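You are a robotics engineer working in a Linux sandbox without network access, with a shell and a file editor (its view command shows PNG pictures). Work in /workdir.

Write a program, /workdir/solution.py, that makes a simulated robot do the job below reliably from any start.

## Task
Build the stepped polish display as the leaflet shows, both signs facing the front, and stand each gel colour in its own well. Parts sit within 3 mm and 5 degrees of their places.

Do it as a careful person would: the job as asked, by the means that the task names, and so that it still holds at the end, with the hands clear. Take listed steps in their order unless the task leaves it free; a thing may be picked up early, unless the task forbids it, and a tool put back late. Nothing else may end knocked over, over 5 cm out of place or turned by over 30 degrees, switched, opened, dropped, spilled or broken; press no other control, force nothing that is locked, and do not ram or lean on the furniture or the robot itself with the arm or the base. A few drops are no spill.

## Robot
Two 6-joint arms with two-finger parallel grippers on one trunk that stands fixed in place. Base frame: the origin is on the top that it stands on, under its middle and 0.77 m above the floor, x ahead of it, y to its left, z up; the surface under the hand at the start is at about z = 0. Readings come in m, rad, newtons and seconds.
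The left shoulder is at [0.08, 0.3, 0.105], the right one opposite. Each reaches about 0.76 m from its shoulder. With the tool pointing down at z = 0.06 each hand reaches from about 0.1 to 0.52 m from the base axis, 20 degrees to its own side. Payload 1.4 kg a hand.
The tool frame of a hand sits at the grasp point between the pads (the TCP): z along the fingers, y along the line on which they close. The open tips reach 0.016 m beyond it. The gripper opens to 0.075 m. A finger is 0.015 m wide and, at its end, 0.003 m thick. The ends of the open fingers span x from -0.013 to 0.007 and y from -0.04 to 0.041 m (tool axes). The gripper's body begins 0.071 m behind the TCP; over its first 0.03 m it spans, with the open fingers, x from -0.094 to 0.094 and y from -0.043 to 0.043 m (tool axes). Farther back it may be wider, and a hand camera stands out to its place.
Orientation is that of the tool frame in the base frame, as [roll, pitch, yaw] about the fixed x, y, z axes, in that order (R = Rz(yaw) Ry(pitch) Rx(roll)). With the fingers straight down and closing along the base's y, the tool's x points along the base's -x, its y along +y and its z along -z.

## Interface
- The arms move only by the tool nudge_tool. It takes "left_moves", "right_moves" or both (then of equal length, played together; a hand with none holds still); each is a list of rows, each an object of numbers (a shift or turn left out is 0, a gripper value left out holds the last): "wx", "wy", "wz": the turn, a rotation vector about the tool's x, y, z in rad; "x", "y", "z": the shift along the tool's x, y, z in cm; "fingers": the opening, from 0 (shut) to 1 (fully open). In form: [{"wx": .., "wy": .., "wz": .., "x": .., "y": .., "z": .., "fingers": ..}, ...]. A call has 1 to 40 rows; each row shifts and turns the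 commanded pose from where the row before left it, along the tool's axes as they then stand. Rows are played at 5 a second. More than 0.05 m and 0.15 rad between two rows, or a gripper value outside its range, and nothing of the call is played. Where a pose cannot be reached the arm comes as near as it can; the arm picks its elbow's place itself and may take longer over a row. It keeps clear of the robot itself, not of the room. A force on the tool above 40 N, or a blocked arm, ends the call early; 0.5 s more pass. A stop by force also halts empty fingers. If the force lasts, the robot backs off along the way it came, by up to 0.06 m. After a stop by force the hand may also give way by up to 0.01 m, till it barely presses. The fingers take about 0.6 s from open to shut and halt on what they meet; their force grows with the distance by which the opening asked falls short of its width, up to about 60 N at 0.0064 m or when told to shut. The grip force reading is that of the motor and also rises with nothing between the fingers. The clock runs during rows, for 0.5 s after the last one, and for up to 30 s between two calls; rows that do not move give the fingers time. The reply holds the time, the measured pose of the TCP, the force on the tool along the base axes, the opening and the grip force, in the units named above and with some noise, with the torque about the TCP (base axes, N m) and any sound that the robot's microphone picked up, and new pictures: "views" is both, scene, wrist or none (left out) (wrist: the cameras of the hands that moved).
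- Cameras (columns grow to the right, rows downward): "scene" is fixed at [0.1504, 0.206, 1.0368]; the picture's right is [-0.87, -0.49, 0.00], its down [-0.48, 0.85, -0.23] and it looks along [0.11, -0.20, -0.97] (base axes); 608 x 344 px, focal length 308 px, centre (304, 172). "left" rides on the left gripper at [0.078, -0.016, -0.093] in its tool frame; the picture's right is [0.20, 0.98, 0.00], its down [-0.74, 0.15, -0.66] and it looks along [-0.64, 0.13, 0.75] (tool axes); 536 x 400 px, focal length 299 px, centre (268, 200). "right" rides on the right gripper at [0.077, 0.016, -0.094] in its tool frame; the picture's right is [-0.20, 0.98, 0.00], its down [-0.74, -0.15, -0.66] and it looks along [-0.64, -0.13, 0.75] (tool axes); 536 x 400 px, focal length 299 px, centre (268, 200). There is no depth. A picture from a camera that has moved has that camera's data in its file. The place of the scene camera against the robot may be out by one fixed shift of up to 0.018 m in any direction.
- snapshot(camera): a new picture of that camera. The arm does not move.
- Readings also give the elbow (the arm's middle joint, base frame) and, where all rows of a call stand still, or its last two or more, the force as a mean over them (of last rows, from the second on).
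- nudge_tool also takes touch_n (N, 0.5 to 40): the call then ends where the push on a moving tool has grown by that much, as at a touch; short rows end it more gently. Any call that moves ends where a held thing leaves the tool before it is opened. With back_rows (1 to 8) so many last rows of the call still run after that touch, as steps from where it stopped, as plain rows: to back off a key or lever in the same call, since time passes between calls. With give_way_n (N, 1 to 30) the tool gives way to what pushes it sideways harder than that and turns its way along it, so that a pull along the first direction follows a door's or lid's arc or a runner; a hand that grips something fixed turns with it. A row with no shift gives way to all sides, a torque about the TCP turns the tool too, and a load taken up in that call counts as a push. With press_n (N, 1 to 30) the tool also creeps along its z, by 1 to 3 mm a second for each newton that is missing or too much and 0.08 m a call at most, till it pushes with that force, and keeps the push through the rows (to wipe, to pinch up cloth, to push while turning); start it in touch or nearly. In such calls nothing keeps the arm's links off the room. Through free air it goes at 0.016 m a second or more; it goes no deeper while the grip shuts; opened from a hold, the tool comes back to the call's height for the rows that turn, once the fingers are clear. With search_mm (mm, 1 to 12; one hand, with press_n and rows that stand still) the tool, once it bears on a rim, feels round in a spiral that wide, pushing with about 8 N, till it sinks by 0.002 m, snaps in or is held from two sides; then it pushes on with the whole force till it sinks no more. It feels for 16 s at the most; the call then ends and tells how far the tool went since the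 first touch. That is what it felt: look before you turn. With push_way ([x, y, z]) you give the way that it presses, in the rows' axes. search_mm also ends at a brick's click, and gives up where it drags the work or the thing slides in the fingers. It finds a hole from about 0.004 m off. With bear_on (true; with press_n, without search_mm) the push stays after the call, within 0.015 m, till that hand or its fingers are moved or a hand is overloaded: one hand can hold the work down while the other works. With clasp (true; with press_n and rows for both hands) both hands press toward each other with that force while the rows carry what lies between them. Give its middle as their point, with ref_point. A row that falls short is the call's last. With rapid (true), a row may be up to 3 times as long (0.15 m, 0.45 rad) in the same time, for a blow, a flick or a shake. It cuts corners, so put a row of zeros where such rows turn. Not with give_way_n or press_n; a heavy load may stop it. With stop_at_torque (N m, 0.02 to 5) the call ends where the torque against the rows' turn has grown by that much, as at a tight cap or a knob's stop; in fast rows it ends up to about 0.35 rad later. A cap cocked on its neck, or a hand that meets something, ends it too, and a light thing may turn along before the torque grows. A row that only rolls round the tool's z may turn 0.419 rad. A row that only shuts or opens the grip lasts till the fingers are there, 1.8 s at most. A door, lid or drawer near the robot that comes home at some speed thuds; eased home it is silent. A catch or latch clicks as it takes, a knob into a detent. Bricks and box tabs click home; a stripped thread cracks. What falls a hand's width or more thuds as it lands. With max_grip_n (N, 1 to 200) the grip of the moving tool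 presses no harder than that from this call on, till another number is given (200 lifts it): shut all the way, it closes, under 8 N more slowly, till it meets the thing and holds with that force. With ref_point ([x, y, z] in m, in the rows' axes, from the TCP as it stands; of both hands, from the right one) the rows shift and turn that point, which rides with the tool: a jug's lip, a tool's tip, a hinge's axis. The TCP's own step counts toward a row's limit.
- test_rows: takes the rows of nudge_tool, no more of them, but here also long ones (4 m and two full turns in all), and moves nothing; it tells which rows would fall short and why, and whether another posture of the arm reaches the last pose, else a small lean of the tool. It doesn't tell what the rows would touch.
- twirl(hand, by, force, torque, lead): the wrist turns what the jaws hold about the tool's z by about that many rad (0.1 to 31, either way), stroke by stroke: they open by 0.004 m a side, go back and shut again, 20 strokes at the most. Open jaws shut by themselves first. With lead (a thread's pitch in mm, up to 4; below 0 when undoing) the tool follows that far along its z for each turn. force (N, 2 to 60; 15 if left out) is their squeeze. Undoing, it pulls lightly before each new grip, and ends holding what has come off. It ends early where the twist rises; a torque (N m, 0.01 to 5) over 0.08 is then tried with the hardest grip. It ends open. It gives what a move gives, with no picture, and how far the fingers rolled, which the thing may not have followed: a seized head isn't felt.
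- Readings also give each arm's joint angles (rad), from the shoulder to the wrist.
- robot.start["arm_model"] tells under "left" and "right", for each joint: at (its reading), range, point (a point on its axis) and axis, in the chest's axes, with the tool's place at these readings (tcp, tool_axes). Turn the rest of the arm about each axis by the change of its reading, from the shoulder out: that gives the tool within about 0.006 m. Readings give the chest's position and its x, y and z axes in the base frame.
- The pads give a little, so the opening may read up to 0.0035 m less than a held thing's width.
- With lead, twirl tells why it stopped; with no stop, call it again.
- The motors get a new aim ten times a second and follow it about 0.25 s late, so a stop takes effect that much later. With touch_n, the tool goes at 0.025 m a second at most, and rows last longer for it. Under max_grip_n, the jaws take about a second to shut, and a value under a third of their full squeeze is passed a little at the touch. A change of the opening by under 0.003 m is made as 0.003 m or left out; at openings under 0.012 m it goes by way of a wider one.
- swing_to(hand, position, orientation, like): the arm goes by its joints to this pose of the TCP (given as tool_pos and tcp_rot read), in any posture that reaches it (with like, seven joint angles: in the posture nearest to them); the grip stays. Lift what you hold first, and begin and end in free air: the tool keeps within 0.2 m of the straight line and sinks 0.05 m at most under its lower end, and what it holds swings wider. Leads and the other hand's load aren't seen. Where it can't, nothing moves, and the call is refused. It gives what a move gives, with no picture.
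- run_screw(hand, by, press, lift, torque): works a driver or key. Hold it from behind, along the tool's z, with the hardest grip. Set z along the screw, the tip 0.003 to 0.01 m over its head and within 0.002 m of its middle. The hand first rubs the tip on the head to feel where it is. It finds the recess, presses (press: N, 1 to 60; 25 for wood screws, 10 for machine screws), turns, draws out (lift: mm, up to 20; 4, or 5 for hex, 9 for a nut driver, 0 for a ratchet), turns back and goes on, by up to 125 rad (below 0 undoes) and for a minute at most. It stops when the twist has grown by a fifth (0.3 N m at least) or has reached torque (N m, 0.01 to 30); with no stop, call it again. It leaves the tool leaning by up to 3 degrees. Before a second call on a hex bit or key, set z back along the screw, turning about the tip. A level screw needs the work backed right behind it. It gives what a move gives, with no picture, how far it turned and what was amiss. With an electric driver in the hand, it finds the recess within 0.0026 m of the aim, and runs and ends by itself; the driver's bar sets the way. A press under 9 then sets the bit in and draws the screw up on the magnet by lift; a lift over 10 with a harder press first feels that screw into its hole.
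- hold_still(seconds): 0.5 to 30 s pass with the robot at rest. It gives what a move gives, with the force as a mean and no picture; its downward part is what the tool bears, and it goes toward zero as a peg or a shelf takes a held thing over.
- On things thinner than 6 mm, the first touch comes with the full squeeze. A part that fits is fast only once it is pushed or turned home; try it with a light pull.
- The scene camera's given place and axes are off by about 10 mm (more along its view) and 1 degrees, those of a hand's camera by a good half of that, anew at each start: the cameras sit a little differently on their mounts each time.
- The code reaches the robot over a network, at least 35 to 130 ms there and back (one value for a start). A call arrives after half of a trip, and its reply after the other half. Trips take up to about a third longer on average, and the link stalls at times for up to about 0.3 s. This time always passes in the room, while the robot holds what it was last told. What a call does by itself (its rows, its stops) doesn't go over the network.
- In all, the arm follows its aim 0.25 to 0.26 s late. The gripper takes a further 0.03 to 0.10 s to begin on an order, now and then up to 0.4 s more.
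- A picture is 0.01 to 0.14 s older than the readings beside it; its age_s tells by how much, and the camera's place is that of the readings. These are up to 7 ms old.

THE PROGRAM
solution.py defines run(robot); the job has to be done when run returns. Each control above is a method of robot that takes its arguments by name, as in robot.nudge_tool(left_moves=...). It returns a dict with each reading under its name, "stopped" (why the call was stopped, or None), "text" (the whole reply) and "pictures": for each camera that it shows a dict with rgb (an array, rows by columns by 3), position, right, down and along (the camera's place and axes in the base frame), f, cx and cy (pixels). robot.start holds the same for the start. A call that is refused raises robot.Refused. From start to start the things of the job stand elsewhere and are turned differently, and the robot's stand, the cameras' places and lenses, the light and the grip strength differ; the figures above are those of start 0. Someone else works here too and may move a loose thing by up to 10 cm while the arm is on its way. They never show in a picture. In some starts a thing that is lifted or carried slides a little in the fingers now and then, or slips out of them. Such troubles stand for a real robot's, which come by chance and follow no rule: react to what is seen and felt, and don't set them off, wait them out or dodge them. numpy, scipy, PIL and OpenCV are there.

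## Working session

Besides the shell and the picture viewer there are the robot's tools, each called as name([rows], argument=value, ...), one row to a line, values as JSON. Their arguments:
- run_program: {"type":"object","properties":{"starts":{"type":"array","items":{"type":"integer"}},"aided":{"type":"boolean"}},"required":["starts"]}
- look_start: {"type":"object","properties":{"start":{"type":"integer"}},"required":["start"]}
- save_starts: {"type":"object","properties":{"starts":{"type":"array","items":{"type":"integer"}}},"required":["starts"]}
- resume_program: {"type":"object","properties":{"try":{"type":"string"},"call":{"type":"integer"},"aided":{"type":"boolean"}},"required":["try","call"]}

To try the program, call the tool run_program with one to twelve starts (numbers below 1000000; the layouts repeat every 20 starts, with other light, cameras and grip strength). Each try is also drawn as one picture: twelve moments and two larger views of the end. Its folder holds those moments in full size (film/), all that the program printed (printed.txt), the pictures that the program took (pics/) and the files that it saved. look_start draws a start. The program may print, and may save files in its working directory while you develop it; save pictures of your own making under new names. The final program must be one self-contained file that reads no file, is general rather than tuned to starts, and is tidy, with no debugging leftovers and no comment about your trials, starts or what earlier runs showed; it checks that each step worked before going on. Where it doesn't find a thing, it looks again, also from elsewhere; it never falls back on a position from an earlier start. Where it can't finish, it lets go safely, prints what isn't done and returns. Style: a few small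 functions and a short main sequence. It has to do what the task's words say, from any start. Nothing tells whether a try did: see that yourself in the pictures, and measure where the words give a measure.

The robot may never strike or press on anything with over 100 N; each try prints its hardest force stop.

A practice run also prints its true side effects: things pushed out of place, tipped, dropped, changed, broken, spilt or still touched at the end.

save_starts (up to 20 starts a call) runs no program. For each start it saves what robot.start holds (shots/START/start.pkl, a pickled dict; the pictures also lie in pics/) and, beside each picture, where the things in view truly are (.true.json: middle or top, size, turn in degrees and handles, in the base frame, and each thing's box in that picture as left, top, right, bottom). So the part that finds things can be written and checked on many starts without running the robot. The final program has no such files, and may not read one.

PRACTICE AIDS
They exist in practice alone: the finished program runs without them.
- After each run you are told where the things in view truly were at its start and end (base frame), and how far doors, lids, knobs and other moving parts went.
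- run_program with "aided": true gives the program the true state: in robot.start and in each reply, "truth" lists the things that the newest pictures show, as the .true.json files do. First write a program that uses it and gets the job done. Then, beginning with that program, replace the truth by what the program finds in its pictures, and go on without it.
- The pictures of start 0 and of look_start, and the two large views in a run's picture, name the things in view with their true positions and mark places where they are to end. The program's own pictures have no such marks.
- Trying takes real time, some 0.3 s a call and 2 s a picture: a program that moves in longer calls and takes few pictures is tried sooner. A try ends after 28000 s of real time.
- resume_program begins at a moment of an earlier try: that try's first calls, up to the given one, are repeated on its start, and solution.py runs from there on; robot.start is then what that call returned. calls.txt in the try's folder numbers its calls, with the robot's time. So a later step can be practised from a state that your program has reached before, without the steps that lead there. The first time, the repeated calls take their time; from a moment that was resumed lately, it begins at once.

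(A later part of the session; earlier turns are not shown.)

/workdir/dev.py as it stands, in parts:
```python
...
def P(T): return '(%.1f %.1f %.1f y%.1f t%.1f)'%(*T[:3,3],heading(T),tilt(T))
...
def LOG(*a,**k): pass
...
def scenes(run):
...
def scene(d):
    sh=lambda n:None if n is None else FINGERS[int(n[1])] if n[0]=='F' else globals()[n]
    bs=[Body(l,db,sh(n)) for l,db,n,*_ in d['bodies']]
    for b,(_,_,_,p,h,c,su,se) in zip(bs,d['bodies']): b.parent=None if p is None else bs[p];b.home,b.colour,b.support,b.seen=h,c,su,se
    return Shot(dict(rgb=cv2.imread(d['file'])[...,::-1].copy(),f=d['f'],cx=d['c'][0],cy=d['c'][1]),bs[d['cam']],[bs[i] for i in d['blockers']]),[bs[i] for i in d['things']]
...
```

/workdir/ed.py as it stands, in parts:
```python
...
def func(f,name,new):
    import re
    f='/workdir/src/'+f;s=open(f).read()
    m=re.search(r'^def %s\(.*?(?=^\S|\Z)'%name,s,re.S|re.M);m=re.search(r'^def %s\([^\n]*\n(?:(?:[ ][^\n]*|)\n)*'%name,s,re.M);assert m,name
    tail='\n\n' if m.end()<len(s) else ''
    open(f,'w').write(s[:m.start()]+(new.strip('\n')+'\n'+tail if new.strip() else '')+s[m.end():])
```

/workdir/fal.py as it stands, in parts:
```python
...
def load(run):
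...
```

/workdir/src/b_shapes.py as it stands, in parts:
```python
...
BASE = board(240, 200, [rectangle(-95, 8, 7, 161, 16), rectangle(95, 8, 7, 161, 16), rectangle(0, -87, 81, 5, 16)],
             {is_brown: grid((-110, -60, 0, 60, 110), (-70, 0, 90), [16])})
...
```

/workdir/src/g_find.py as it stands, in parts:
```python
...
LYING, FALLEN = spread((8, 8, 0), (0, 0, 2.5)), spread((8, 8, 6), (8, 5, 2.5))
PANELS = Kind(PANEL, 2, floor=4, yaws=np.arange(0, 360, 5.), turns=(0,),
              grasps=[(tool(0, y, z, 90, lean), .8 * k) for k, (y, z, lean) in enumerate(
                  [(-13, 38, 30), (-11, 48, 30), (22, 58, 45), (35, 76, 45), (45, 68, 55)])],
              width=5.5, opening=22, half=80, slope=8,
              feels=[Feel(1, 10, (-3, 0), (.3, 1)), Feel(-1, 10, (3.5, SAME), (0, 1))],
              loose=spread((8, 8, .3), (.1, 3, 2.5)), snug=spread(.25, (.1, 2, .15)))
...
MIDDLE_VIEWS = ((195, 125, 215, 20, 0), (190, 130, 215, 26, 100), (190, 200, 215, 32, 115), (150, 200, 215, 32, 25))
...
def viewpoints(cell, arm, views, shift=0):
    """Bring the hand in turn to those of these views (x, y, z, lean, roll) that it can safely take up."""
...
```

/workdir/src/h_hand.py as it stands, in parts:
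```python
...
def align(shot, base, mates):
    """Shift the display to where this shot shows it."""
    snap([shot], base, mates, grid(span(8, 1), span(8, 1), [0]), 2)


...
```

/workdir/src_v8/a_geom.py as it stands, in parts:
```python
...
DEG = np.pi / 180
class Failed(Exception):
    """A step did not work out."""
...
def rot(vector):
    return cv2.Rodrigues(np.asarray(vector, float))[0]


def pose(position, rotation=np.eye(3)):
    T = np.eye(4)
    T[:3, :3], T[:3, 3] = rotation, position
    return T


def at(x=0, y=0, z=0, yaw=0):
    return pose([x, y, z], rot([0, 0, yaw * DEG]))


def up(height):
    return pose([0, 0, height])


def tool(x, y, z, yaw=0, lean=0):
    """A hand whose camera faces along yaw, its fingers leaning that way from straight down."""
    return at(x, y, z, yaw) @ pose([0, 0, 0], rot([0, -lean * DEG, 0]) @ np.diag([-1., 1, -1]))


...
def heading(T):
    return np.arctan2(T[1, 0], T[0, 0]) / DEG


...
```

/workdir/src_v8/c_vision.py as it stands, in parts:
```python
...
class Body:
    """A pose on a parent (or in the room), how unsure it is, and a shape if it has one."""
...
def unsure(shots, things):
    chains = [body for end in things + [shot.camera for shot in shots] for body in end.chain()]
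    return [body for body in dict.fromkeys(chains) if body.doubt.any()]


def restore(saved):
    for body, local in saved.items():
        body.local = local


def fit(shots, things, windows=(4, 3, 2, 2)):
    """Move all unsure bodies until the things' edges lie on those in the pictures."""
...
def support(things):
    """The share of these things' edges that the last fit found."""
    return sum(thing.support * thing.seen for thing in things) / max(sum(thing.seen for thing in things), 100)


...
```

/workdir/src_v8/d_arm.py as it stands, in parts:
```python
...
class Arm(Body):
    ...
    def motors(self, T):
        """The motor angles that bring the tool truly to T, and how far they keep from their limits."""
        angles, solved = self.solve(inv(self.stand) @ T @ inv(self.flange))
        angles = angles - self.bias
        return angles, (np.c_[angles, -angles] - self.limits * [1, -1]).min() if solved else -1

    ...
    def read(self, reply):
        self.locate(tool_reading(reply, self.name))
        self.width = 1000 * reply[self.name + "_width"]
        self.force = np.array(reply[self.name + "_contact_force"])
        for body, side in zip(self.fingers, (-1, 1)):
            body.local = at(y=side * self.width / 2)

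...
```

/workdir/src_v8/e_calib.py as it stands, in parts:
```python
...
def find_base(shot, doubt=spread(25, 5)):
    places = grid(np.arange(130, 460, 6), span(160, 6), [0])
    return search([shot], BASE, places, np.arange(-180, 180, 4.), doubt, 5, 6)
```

```bash
cd /workdir; cp -r src src_v9; cat > e20.py <<'EOF'
from ed import *
func('i_base.py','locate_base','''
def locate_base(cell):
    """Look for the base, with all that stands on it, from above; only its slots tell which way round it lies."""
    base, mates = cell.base, cell.display
    for shot in (cell.shot(arm) for arm in cell.arms for _ in viewpoints(cell, arm, MIDDLE_VIEWS)):
        start = {body: body.local for body in unsure([shot], mates)}
        best, guesses = (0, start), [base.local] + [thing.pose for thing in find_base(shot, LYING)[:3]]
        for guess, turn in itertools.product(guesses, (0, 180)):
            base.local = at(*guess[:2, 3], 0, heading(guess) + turn)
            align(shot, base, mates)
            fit([shot], mates)
            LOG('locate', P(base.pose), base.support, base.seen, support(mates), shots=[shot], things=mates)
            if support(mates) > max(best[0], .75) and sum(mate.seen for mate in mates) > 200:
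                best = support(mates), {body: body.local for body in start}
            restore(start)
        restore(best[1])
        if best[0]:
            return
    raise Failed("the base was not found")
''')
EOF
python3 e20.py
cat > t_loc.py <<'EOF'
from dev import *
import re
for f in sorted(glob.glob('runs/0[45]*/log.txt')):
    run=f.split('/')[1]
    ks=[int(m) for m in re.findall(r'#(\d+) locate',open(f).read())]
    if not ks: continue
    try: sc=scenes(run)
    except Exception as e: continue
    seen=set()
    for k in ks[::-1][:3]:
        if k not in sc or sc[k]['file'] in seen or not sc[k]['file']: continue
        seen.add(sc[k]['file'])
        shot,mates=scene(sc[k]);base=mates[0]
        if base.shape is not BASE: continue
        start={b:b.local for b in unsure([shot],mates)};out=[]
        g=base.local
        for turn in (0,180):
            base.local=at(*g[:2,3],0,heading(g)+turn);align(shot,base,mates);fit([shot],mates)
            out.append('%s %.2f %d'%(P(base.pose),support(mates),sum(m.seen for m in mates)));restore(start)
        print(run,k,len(mates),*out)
EOF
OMP_NUM_THREADS=1 python3 t_loc.py 2>&1 | tail -70
```

```text
045_start21 18 1 (248.9 -39.9 0.0 y-90.4 t0.0) 0.97 486 (249.2 -39.3 0.0 y89.5 t0.0) 0.66 525
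045_start27 101 7 (253.5 -0.3 0.0 y-89.5 t0.0) 0.88 1790 (247.2 0.5 0.0 y90.4 t0.0) 0.36 1335
045_start27 97 7 (253.4 -0.3 0.0 y-89.6 t0.0) 0.89 1788 (247.6 -0.3 0.0 y90.3 t0.0) 0.35 1329
045_start27 93 7 (253.4 -0.0 0.0 y-89.6 t0.0) 0.89 1787 (248.8 0.3 0.0 y90.4 t0.0) 0.39 1343
045_start28 145 6 (249.2 26.6 0.0 y-88.8 t0.0) 0.96 1461 (242.8 26.4 0.0 y91.3 t0.0) 0.39 1203
045_start28 42 2 (248.0 26.8 0.0 y-88.9 t0.0) 0.93 527 (248.9 27.6 0.0 y91.0 t0.0) 0.42 703
045_start28 16 1 (248.1 26.5 0.0 y-88.8 t0.0) 0.98 425 (248.7 27.1 0.0 y91.0 t0.0) 0.68 425
045_start29 11 1 (243.0 33.6 0.0 y5.1 t0.0) 0.98 488 (242.9 33.6 0.0 y-174.9 t0.0) 0.84 483
045_start29 5 1 (236.5 37.5 0.0 y5.0 t0.0) 0.97 473 (236.6 37.5 0.0 y-175.1 t0.0) 0.84 465
045_start33 16 1 (255.5 -36.3 0.0 y-90.7 t0.0) 0.96 540 (255.8 -35.7 0.0 y89.2 t0.0) 0.66 564
046_start21 72 2 (250.2 -39.7 0.0 y-90.1 t0.0) 0.92 888 (250.2 -39.2 0.0 y89.8 t0.0) 0.52 823
046_start21 63 2 (250.5 -40.0 0.0 y-90.1 t0.0) 0.93 890 (250.4 -39.1 0.0 y89.8 t0.0) 0.53 824
046_start21 54 2 (250.1 -39.7 0.0 y-90.1 t0.0) 0.92 888 (250.9 -39.1 0.0 y89.8 t0.0) 0.54 825
046_start27 107 7 (255.9 -0.3 0.0 y-90.0 t0.0) 0.92 1749 (250.7 -0.5 0.0 y90.0 t0.0) 0.39 1287
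046_start27 40 2 (255.4 -0.9 0.0 y-89.9 t0.0) 0.90 669 (256.7 0.4 0.0 y90.0 t0.0) 0.46 690
046_start27 25 2 (255.3 -0.8 0.0 y-90.0 t0.0) 0.88 689 (255.7 2.4 0.0 y89.9 t0.0) 0.49 692
046_start28 119 7 (249.4 25.8 0.0 y-89.8 t0.0) 0.96 1575 (243.6 26.3 0.0 y90.2 t0.0) 0.36 1198
046_start28 27 2 (249.5 25.6 0.0 y-89.7 t0.0) 0.96 523 (250.3 25.8 0.0 y90.3 t0.0) 0.43 674
047_start0 122 3 (266.4 -2.5 0.0 y81.5 t0.0) 0.22 916 (259.4 -6.3 0.0 y-98.1 t0.0) 0.22 1037
047_start1 116 5 (254.0 -40.8 0.0 y-89.9 t0.0) 0.83 1466 (250.2 -40.6 0.0 y89.8 t0.0) 0.38 1222
047_start1 115 5 (252.3 -40.2 0.0 y-90.2 t0.0) 0.72 1460 (249.8 -40.1 0.0 y90.1 t0.0) 0.39 1317
047_start2 73 4 (255.2 33.3 0.0 y-90.4 t0.0) 0.76 1086 (250.6 33.0 0.0 y89.7 t0.0) 0.36 992
047_start2 62 4 (255.6 31.9 0.0 y-90.2 t0.0) 0.77 1207 (254.3 32.1 0.0 y89.6 t0.0) 0.31 1220
047_start2 58 4 (255.1 32.6 0.0 y-90.2 t0.0) 0.76 1203 (253.8 32.7 0.0 y89.7 t0.0) 0.32 1221
047_start3 79 5 (252.9 -20.1 0.0 y-89.7 t0.0) 0.97 1454 (248.5 -20.5 0.0 y90.5 t0.0) 0.55 1270
047_start3 76 5 (253.3 -19.9 0.0 y-89.7 t0.0) 0.97 1456 (248.9 -19.9 0.0 y90.5 t0.0) 0.55 1267
047_start3 73 5 (252.8 -19.8 0.0 y-89.7 t0.0) 0.96 1458 (248.3 -19.8 0.0 y90.5 t0.0) 0.56 1275
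047_start4 97 5 (272.8 -1.3 0.0 y-95.8 t0.0) 0.93 1555 (267.6 -0.9 0.0 y84.4 t0.0) 0.55 1267
047_start4 94 5 (272.5 -1.0 0.0 y-95.8 t0.0) 0.94 1555 (267.2 -0.6 0.0 y84.3 t0.0) 0.57 1267
047_start4 91 5 (272.6 -1.5 0.0 y-95.8 t0.0) 0.94 1562 (267.5 -0.8 0.0 y84.4 t0.0) 0.56 1272
047_start5 75 5 (255.8 -8.3 0.0 y-89.7 t0.0) 0.95 1475 (251.4 -8.1 0.0 y90.7 t0.0) 0.53 1250
047_start5 69 5 (255.9 -8.3 0.0 y-89.7 t0.0) 0.95 1481 (251.5 -8.5 0.0 y90.6 t0.0) 0.51 1253
047_start5 66 5 (255.9 -8.2 0.0 y-89.6 t0.0) 0.95 1482 (251.5 -7.9 0.0 y90.7 t0.0) 0.51 1254
048_start6 173 3 (259.5 32.8 0.0 y-90.8 t0.0) 0.82 933 (253.0 32.1 0.0 y89.2 t0.0) 0.35 843
048_start6 172 3 (257.2 33.5 0.0 y89.9 t0.0) 0.31 1093 (256.4 34.4 0.0 y-90.2 t0.0) 0.84 1140
048_start7 79 3 (252.7 -4.3 0.0 y-90.0 t0.0) 0.94 957 (253.2 -3.9 0.0 y90.0 t0.0) 0.41 1081
048_start7 75 3 (252.3 -4.3 0.0 y-90.0 t0.0) 0.94 961 (251.9 -3.9 0.0 y90.0 t0.0) 0.41 1080
048_start7 71 3 (252.5 -4.3 0.0 y-90.0 t0.0) 0.94 956 (252.3 -3.9 0.0 y90.1 t0.0) 0.40 1081
048_start8 93 4 (245.6 26.7 0.0 y-89.1 t0.0) 0.89 1079 (239.9 26.8 0.0 y91.0 t0.0) 0.32 1099
048_start8 41 3 (245.3 26.3 0.0 y-89.1 t0.0) 0.93 868 (240.4 27.0 0.0 y90.9 t0.0) 0.35 916
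048_start8 17 1 (245.2 26.0 0.0 y-89.0 t0.0) 0.96 405 (245.5 26.1 0.0 y91.0 t0.0) 0.64 336
048_start9 111 4 (254.8 30.6 0.0 y-89.9 t0.0) 0.97 1163 (254.1 30.0 0.0 y90.2 t0.0) 0.43 1142
048_start9 101 4 (254.4 30.8 0.0 y-89.9 t0.0) 0.96 1159 (253.3 30.7 0.0 y90.1 t0.0) 0.42 1140
048_start9 93 4 (254.6 30.7 0.0 y-89.9 t0.0) 0.96 1160 (253.6 30.5 0.0 y90.1 t0.0) 0.42 1143
049_start41 100 1 (253.6 -39.7 0.0 y-90.0 t0.0) 0.99 639 (254.2 -39.7 0.0 y90.0 t0.0) 0.86 638
049_start41 82 1 (253.7 -39.6 0.0 y-89.9 t0.0) 0.99 636 (253.9 -39.6 0.0 y90.0 t0.0) 0.85 633
049_start41 66 1 (253.5 -40.1 0.0 y-90.0 t0.0) 0.99 635 (253.7 -40.1 0.0 y90.0 t0.0) 0.87 631
049_start42 30 2 (253.7 31.9 0.0 y-90.4 t0.0) 0.96 808 (254.2 32.3 0.0 y89.7 t0.0) 0.48 744
049_start42 27 2 (254.1 32.1 0.0 y-90.3 t0.0) 0.96 807 (254.5 32.5 0.0 y89.7 t0.0) 0.49 751
049_start42 24 2 (254.3 31.7 0.0 y-90.3 t0.0) 0.96 804 (254.8 32.0 0.0 y89.7 t0.0) 0.48 748
049_start44 17 1 (252.4 -2.1 0.0 y-90.3 t0.0) 0.94 467 (253.1 -1.5 0.0 y89.7 t0.0) 0.61 408
049_start46 67 1 (256.2 40.6 0.0 y-91.5 t0.0) 0.84 548 (256.7 40.5 0.0 y88.5 t0.0) 0.73 553
049_start46 65 1 (256.0 40.5 0.0 y-91.5 t0.0) 0.99 455 (256.1 40.5 0.0 y88.4 t0.0) 0.84 469
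049_start46 63 1 (255.7 40.7 0.0 y-91.5 t0.0) 0.83 540 (256.2 40.7 0.0 y88.5 t0.0) 0.71 547
049_start47 25 2 (251.8 -1.2 0.0 y-89.8 t0.0) 0.96 629 (251.4 -1.2 0.0 y90.2 t0.0) 0.58 724
049_start48 45 5 (248.2 29.0 0.0 y-88.6 t0.0) 0.96 1618 (244.1 28.6 0.0 y91.2 t0.0) 0.47 1307
049_start48 31 4 (247.9 29.0 0.0 y-88.8 t0.0) 0.97 1170 (245.6 28.4 0.0 y91.5 t0.0) 0.36 1163
051_start42 17 1 (253.2 32.3 0.0 y-90.6 t0.0) 0.97 447 (253.8 32.4 0.0 y89.4 t0.0) 0.65 378
051_start44 17 1 (250.4 -2.3 0.0 y-90.5 t0.0) 0.90 460 (251.3 -1.3 0.0 y89.4 t0.0) 0.62 402
051_start46 25 2 (256.3 32.6 0.0 y-90.5 t0.0) 0.95 652 (256.1 32.7 0.0 y89.6 t0.0) 0.48 731
051_start50 17 1 (255.7 32.2 0.0 y-90.4 t0.0) 0.96 431 (256.4 32.8 0.0 y89.6 t0.0) 0.64 359
051_start51 92 6 (256.0 -15.6 0.0 y-89.5 t0.0) 0.86 1564 (255.0 -16.0 0.0 y90.6 t0.0) 0.45 1213
051_start51 24 3 (255.8 -15.7 0.0 y-89.4 t0.0) 0.92 1009 (255.9 -15.4 0.0 y90.6 t0.0) 0.41 984
051_start53 6 1 (330.9 -62.8 0.0 y-85.4 t0.0) 0.99 685 (330.9 -62.8 0.0 y94.6 t0.0) 0.87 686
052_start54 16 2 (250.8 30.6 0.0 y-90.4 t0.0) 0.89 802 (251.6 33.7 0.0 y89.6 t0.0) 0.49 791
052_start55 6 1 (249.9 -4.9 0.0 y-101.1 t0.0) 0.99 603 (250.1 -4.9 0.0 y78.8 t0.0) 0.87 594
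052_start58 27 3 (255.0 33.1 0.0 y-90.5 t0.0) 0.90 1026 (250.6 33.2 0.0 y89.7 t0.0) 0.37 1020
052_start60 384 1 (252.9 -11.9 0.0 y-89.9 t0.0) 0.85 599 (253.3 -11.9 0.0 y90.2 t0.0) 0.99 589
052_start60 322 1 (252.5 -12.2 0.0 y-90.0 t0.0) 0.85 599 (252.9 -12.1 0.0 y90.1 t0.0) 0.98 591
052_start60 260 1 (252.5 -11.9 0.0 y-89.9 t0.0) 0.86 599 (252.9 -11.9 0.0 y90.1 t0.0) 0.99 588
```

```bash
cd /workdir; ls runs/052_start54 | grep -v '^o[0-9]' ; ls runs/052_start54/film; ls runs/052_start54/pics | head -50 | tr '\n' ' '; grep -n -A12 'left the tool' runs/046_start21/log.txt | cut -c1-200 | head -40
```

```text
calls.txt
film
film.png
log.txt
pics
printed.txt
scenes.pkl
solution.py
sums.pkl
00_0s.png
01_21s.png
02_51s.png
03_100s.png
04_143s.png
05_187s.png
06_227s.png
07_295s.png
08_358s.png
09_424s.png
10_536s.png
11_614s.png
000_left.json 000_left.png 000_right.json 000_right.png 000_scene.json 000_scene.png 005_left.json 005_left.png 006_left.json 006_left.png 008_left.json 008_left.png 009_left.json 009_left.png 011_left.json 011_left.png 012_left.json 012_left.png 013_left.json 013_left.png 016_left.json 016_left.png 017_left.json 017_left.png 019_left.json 019_left.png 020_left.json 020_left.png 023_left.json 023_left.png 024_left.json 024_left.png 028_right.json 028_right.png 029_right.json 029_right.png 031_right.json 031_right.png 032_right.json 032_right.png 035_right.json 035_right.png 037_right.json 037_right.png 038_right.json 038_right.png 041_right.json 041_right.png 042_right.json 042_right.png 45: TROUBLE right stopped in row 33 (right hand): the held thing left the tool; the commanded pose is now the measured one (260.7 30.7 81.5 y-179.8 t153.8) (261.4 30.0 78.4 y-179.5 t154.2)
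46: FAILED complete the right arm did not get there: stopped in row 33 (right hand): the held thing left the tool; the commanded pose is now the measured one
47-#10 locate (250.4 -39.4 0.0 y-90.0 t0.0) 0.98 607 0.98
48- hues orange 0.01/1.25 pink 0.03/1.10 yellow 0.06/2.19 teal 0.05/1.55 white 0.01/1.10 brown 0.01/0.95 purple 0.01/1.26 green 0.00/1.63 red 0.02/0.95 black 0.00/1.77 blue 0.02/1.26 grey 0.01/1.14
49-#11 found 
50-   PANEL (230.8 -523.9 3.9 y-75.2 t0.1) 0.67 
51-   orange (361.0 -247.8 3.6 y0.0 t0.0) 0.80 
52-   pink (305.1 -307.6 3.9 y0.0 t0.0) 0.78 
53-   yellow (246.8 -309.4 4.2 y0.0 t0.0) 0.78 
54-   teal (187.5 -254.4 4.1 y0.0 t0.0) 0.76 
55-   white (245.5 -252.5 4.1 y0.0 t0.0) 0.75 
56-   brown (189.5 -311.9 3.8 y0.0 t0.0) 0.72 
57-   purple (363.6 -305.7 3.5 y0.0 t0.0) 0.71 
58-   green (357.5 -375.7 3.8 y0.0 t0.0) 0.70 
```

View /workdir/runs/052_start54/film.png

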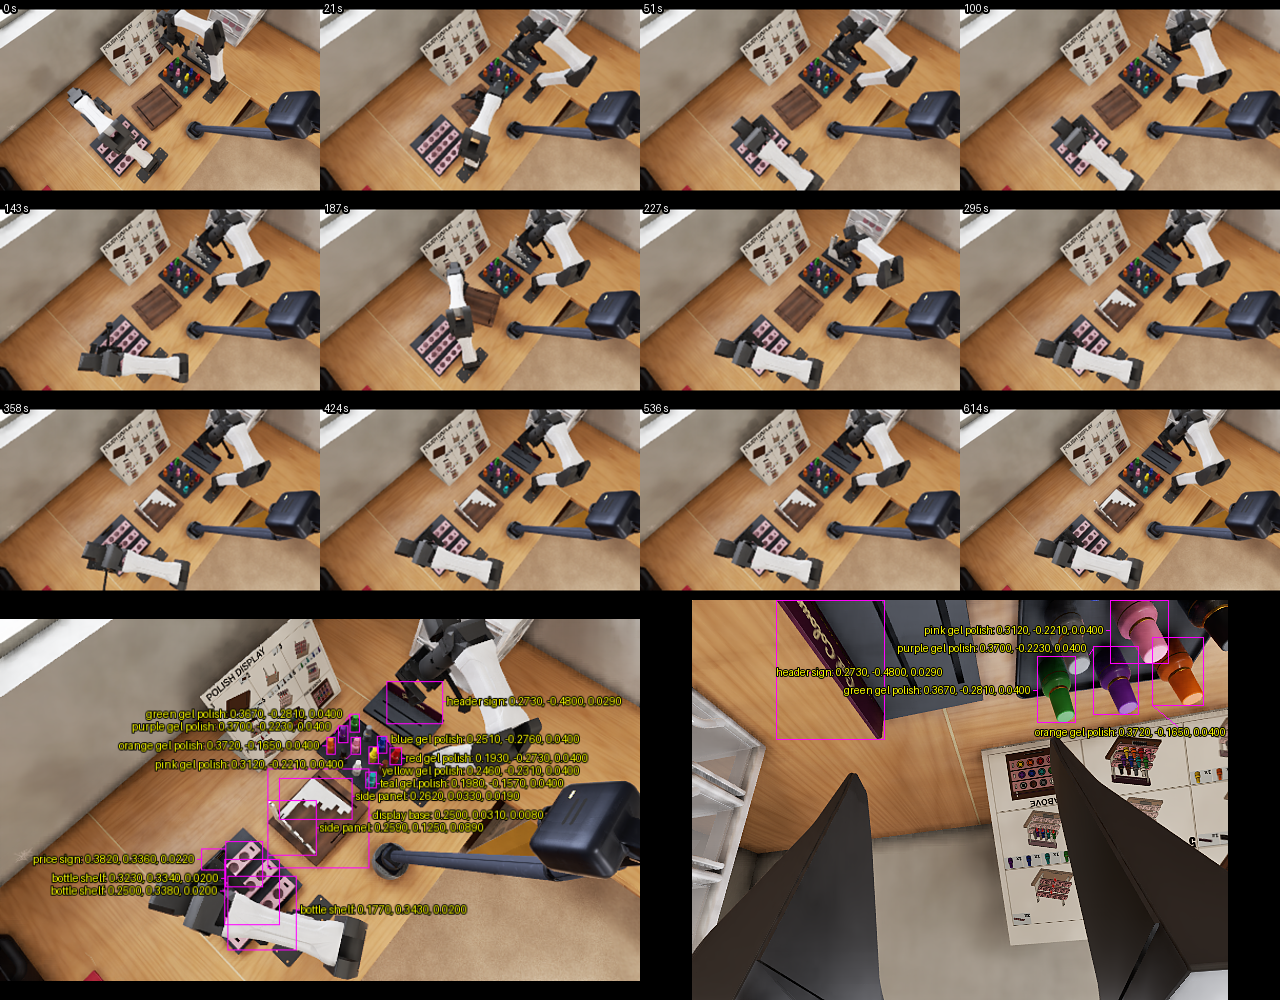

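View /workdir/runs/046_start21/film.png

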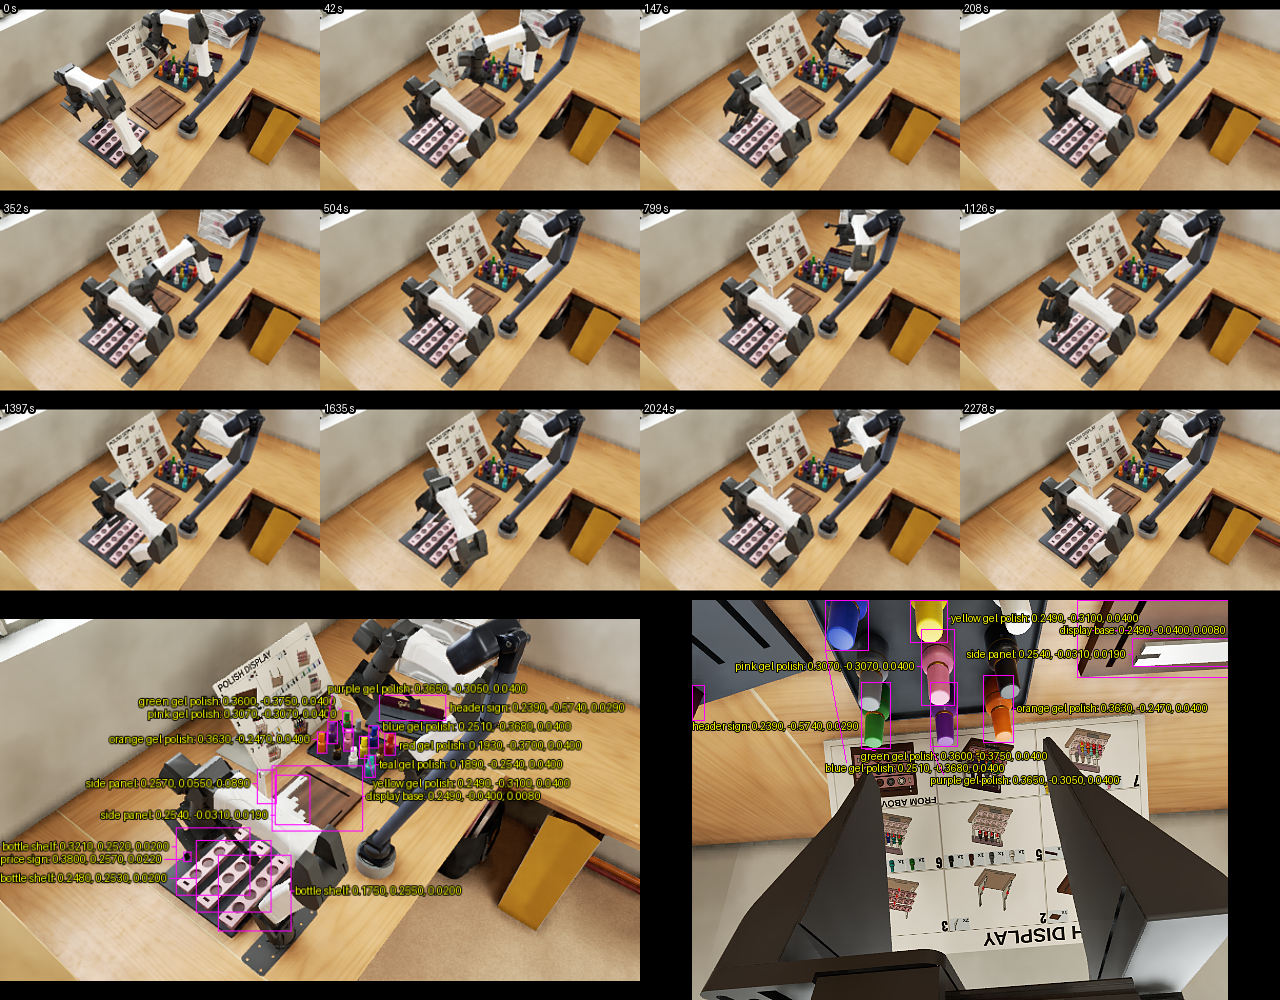

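```bash
cd /workdir; cat > t_ho.py <<'EOF'
from fal import *
cell,g=load('052_start54')
print(np.degrees(cell.left.limits))
cell.base=Body(at(255,30,0,-90),LYING,BASE)
def roll(s): return pose([0,0,0],rot([0,s*DEG,0]))
t=time.time()
for face in (1,-1):
  for arm in cell.arms:
    other=cell.other(arm)
    for facing in (0,180):
      for lean in (-15,0,20):
        G=roll(-90*face)@tool(face*110,69,13,facing,lean)
        res=[]
        for yaw in range(-180,180,20):
          for s in (0,25,50):
            for x,y,z in ((230,0,110),(280,0,110),(230,-80*arm.side,110)):
              H=at(x,y,z,yaw)@roll(face*s)
              s1=arm.motors(H@G)[1]
              if s1<.1: continue
              G2=PANELS.grasps[0][0]
              s2=other.motors(H@G2)[1]
              if s2<.1: continue
              s2=min(s2,other.motors(H@up(50)@G2)[1])
              if s2>.1: res.append((round(min(s1,s2),2),yaw,s,x,y))
        print(face,arm.name,facing,lean,len(res),sorted(res)[::-1][:4],flush=True)
print(time.time()-t)
EOF
OMP_NUM_THREADS=1 python3 t_ho.py
```

```text
[[-148.  173.]
 [ -88.  118.]
 [   2.  175.]
 [ -88.   88.]
 [   2.  178.]
 [-118.  118.]]
1 left 0 -15 38 [(np.float64(0.71), -80, 25, 280, 0), (np.float64(0.68), -80, 25, 230, 0), (np.float64(0.66), -60, 25, 280, 0), (np.float64(0.66), -60, 25, 230, 0)]
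1 left 0 0 40 [(np.float64(0.72), -60, 50, 230, 0), (np.float64(0.71), -80, 25, 280, 0), (np.float64(0.68), -60, 50, 280, 0), (np.float64(0.68), -80, 25, 230, 0)]
1 left 0 20 33 [(np.float64(0.72), -60, 50, 230, 0), (np.float64(0.71), -80, 25, 280, 0), (np.float64(0.68), -60, 50, 280, 0), (np.float64(0.68), -80, 25, 230, 0)]
1 left 180 -15 2 [(np.float64(0.21), -120, 50, 280, 0), (np.float64(0.16), -120, 25, 280, 0)]
1 left 180 0 4 [(np.float64(0.38), -120, 25, 280, 0), (np.float64(0.23), -120, 50, 280, 0), (np.float64(0.21), -120, 25, 230, 0), (np.float64(0.12), -120, 50, 230, 0)]
1 left 180 20 4 [(np.float64(0.28), 0, 0, 230, 0), (np.float64(0.27), 0, 0, 230, -80), (np.float64(0.26), -120, 25, 230, 0), (np.float64(0.16), -120, 25, 280, 0)]
1 right 0 -15 2 [(np.float64(0.24), 120, 25, 230, 0), (np.float64(0.19), 120, 50, 230, 0)]
1 right 0 0 4 [(np.float64(0.24), 120, 25, 230, 0), (np.float64(0.2), 140, 50, 230, 80), (np.float64(0.19), 120, 50, 230, 0), (np.float64(0.15), 140, 50, 230, 0)]
1 right 0 20 4 [(np.float64(0.41), 140, 50, 230, 80), (np.float64(0.19), 120, 50, 230, 0), (np.float64(0.17), 140, 50, 230, 0), (np.float64(0.14), 120, 25, 230, 0)]
1 right 180 -15 2 [(np.float64(0.42), 140, 50, 230, 80), (np.float64(0.22), 140, 50, 230, 0)]
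1 right 180 0 4 [(np.float64(0.29), 140, 50, 230, 80), (np.float64(0.18), 140, 50, 230, 0), (np.float64(0.18), 120, 25, 230, 0), (np.float64(0.17), 140, 25, 230, 80)]
1 right 180 20 2 [(np.float64(0.21), 120, 25, 230, 0), (np.float64(0.11), 140, 25, 230, 80)]
-1 left 0 -15 4 [(np.float64(0.33), 40, 50, 230, -80), (np.float64(0.31), 40, 50, 230, 0), (np.float64(0.16), 40, 25, 230, -80), (np.float64(0.13), 40, 50, 280, 0)]
-1 left 0 0 4 [(np.float64(0.3), 40, 50, 230, -80), (np.float64(0.29), 40, 25, 230, -80), (np.float64(0.25), 40, 50, 230, 0), (np.float64(0.14), 40, 50, 280, 0)]
-1 left 0 20 4 [(np.float64(0.19), 40, 25, 230, -80), (np.float64(0.15), 40, 50, 230, -80), (np.float64(0.14), 40, 50, 230, 0), (np.float64(0.12), 60, 25, 230, 0)]
-1 left 180 -15 3 [(np.float64(0.15), 60, 25, 230, 0), (np.float64(0.13), 40, 50, 230, 0), (np.float64(0.13), 40, 25, 230, -80)]
-1 left 180 0 4 [(np.float64(0.26), 40, 50, 230, -80), (np.float64(0.22), 40, 50, 230, 0), (np.float64(0.2), 40, 25, 230, -80), (np.float64(0.15), 60, 25, 230, 0)]
-1 left 180 20 3 [(np.float64(0.4), 40, 50, 230, -80), (np.float64(0.27), 40, 50, 230, 0), (np.float64(0.15), 60, 25, 230, 0)]
-1 right 0 -15 3 [(np.float64(0.29), -60, 50, 280, 0), (np.float64(0.16), -60, 50, 230, 0), (np.float64(0.11), -60, 25, 280, 0)]
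-1 right 0 0 4 [(np.float64(0.29), -60, 25, 280, 0), (np.float64(0.24), -60, 25, 230, 0), (np.float64(0.2), -60, 50, 280, 0), (np.float64(0.16), -60, 50, 230, 0)]
-1 right 0 20 4 [(np.float64(0.35), -180, 0, 230, 0), (np.float64(0.32), -180, 0, 230, 80), (np.float64(0.24), -60, 25, 230, 0), (np.float64(0.13), -60, 25, 230, 80)]
-1 right 180 -15 38 [(np.float64(0.72), -100, 25, 280, 0), (np.float64(0.71), -100, 25, 230, 0), (np.float64(0.7), -120, 25, 280, 0), (np.float64(0.7), -120, 25, 230, 0)]
-1 right 180 0 40 [(np.float64(0.75), -100, 25, 280, 0), (np.float64(0.71), -100, 25, 230, 0), (np.float64(0.7), -120, 50, 230, 0), (np.float64(0.7), -120, 25, 280, 0)]
-1 right 180 20 32 [(np.float64(0.73), -120, 50, 280, 0), (np.float64(0.71), -100, 25, 230, 0), (np.float64(0.7), -120, 50, 230, 0), (np.float64(0.69), -120, 25, 280, 0)]
20.409706354141235
```

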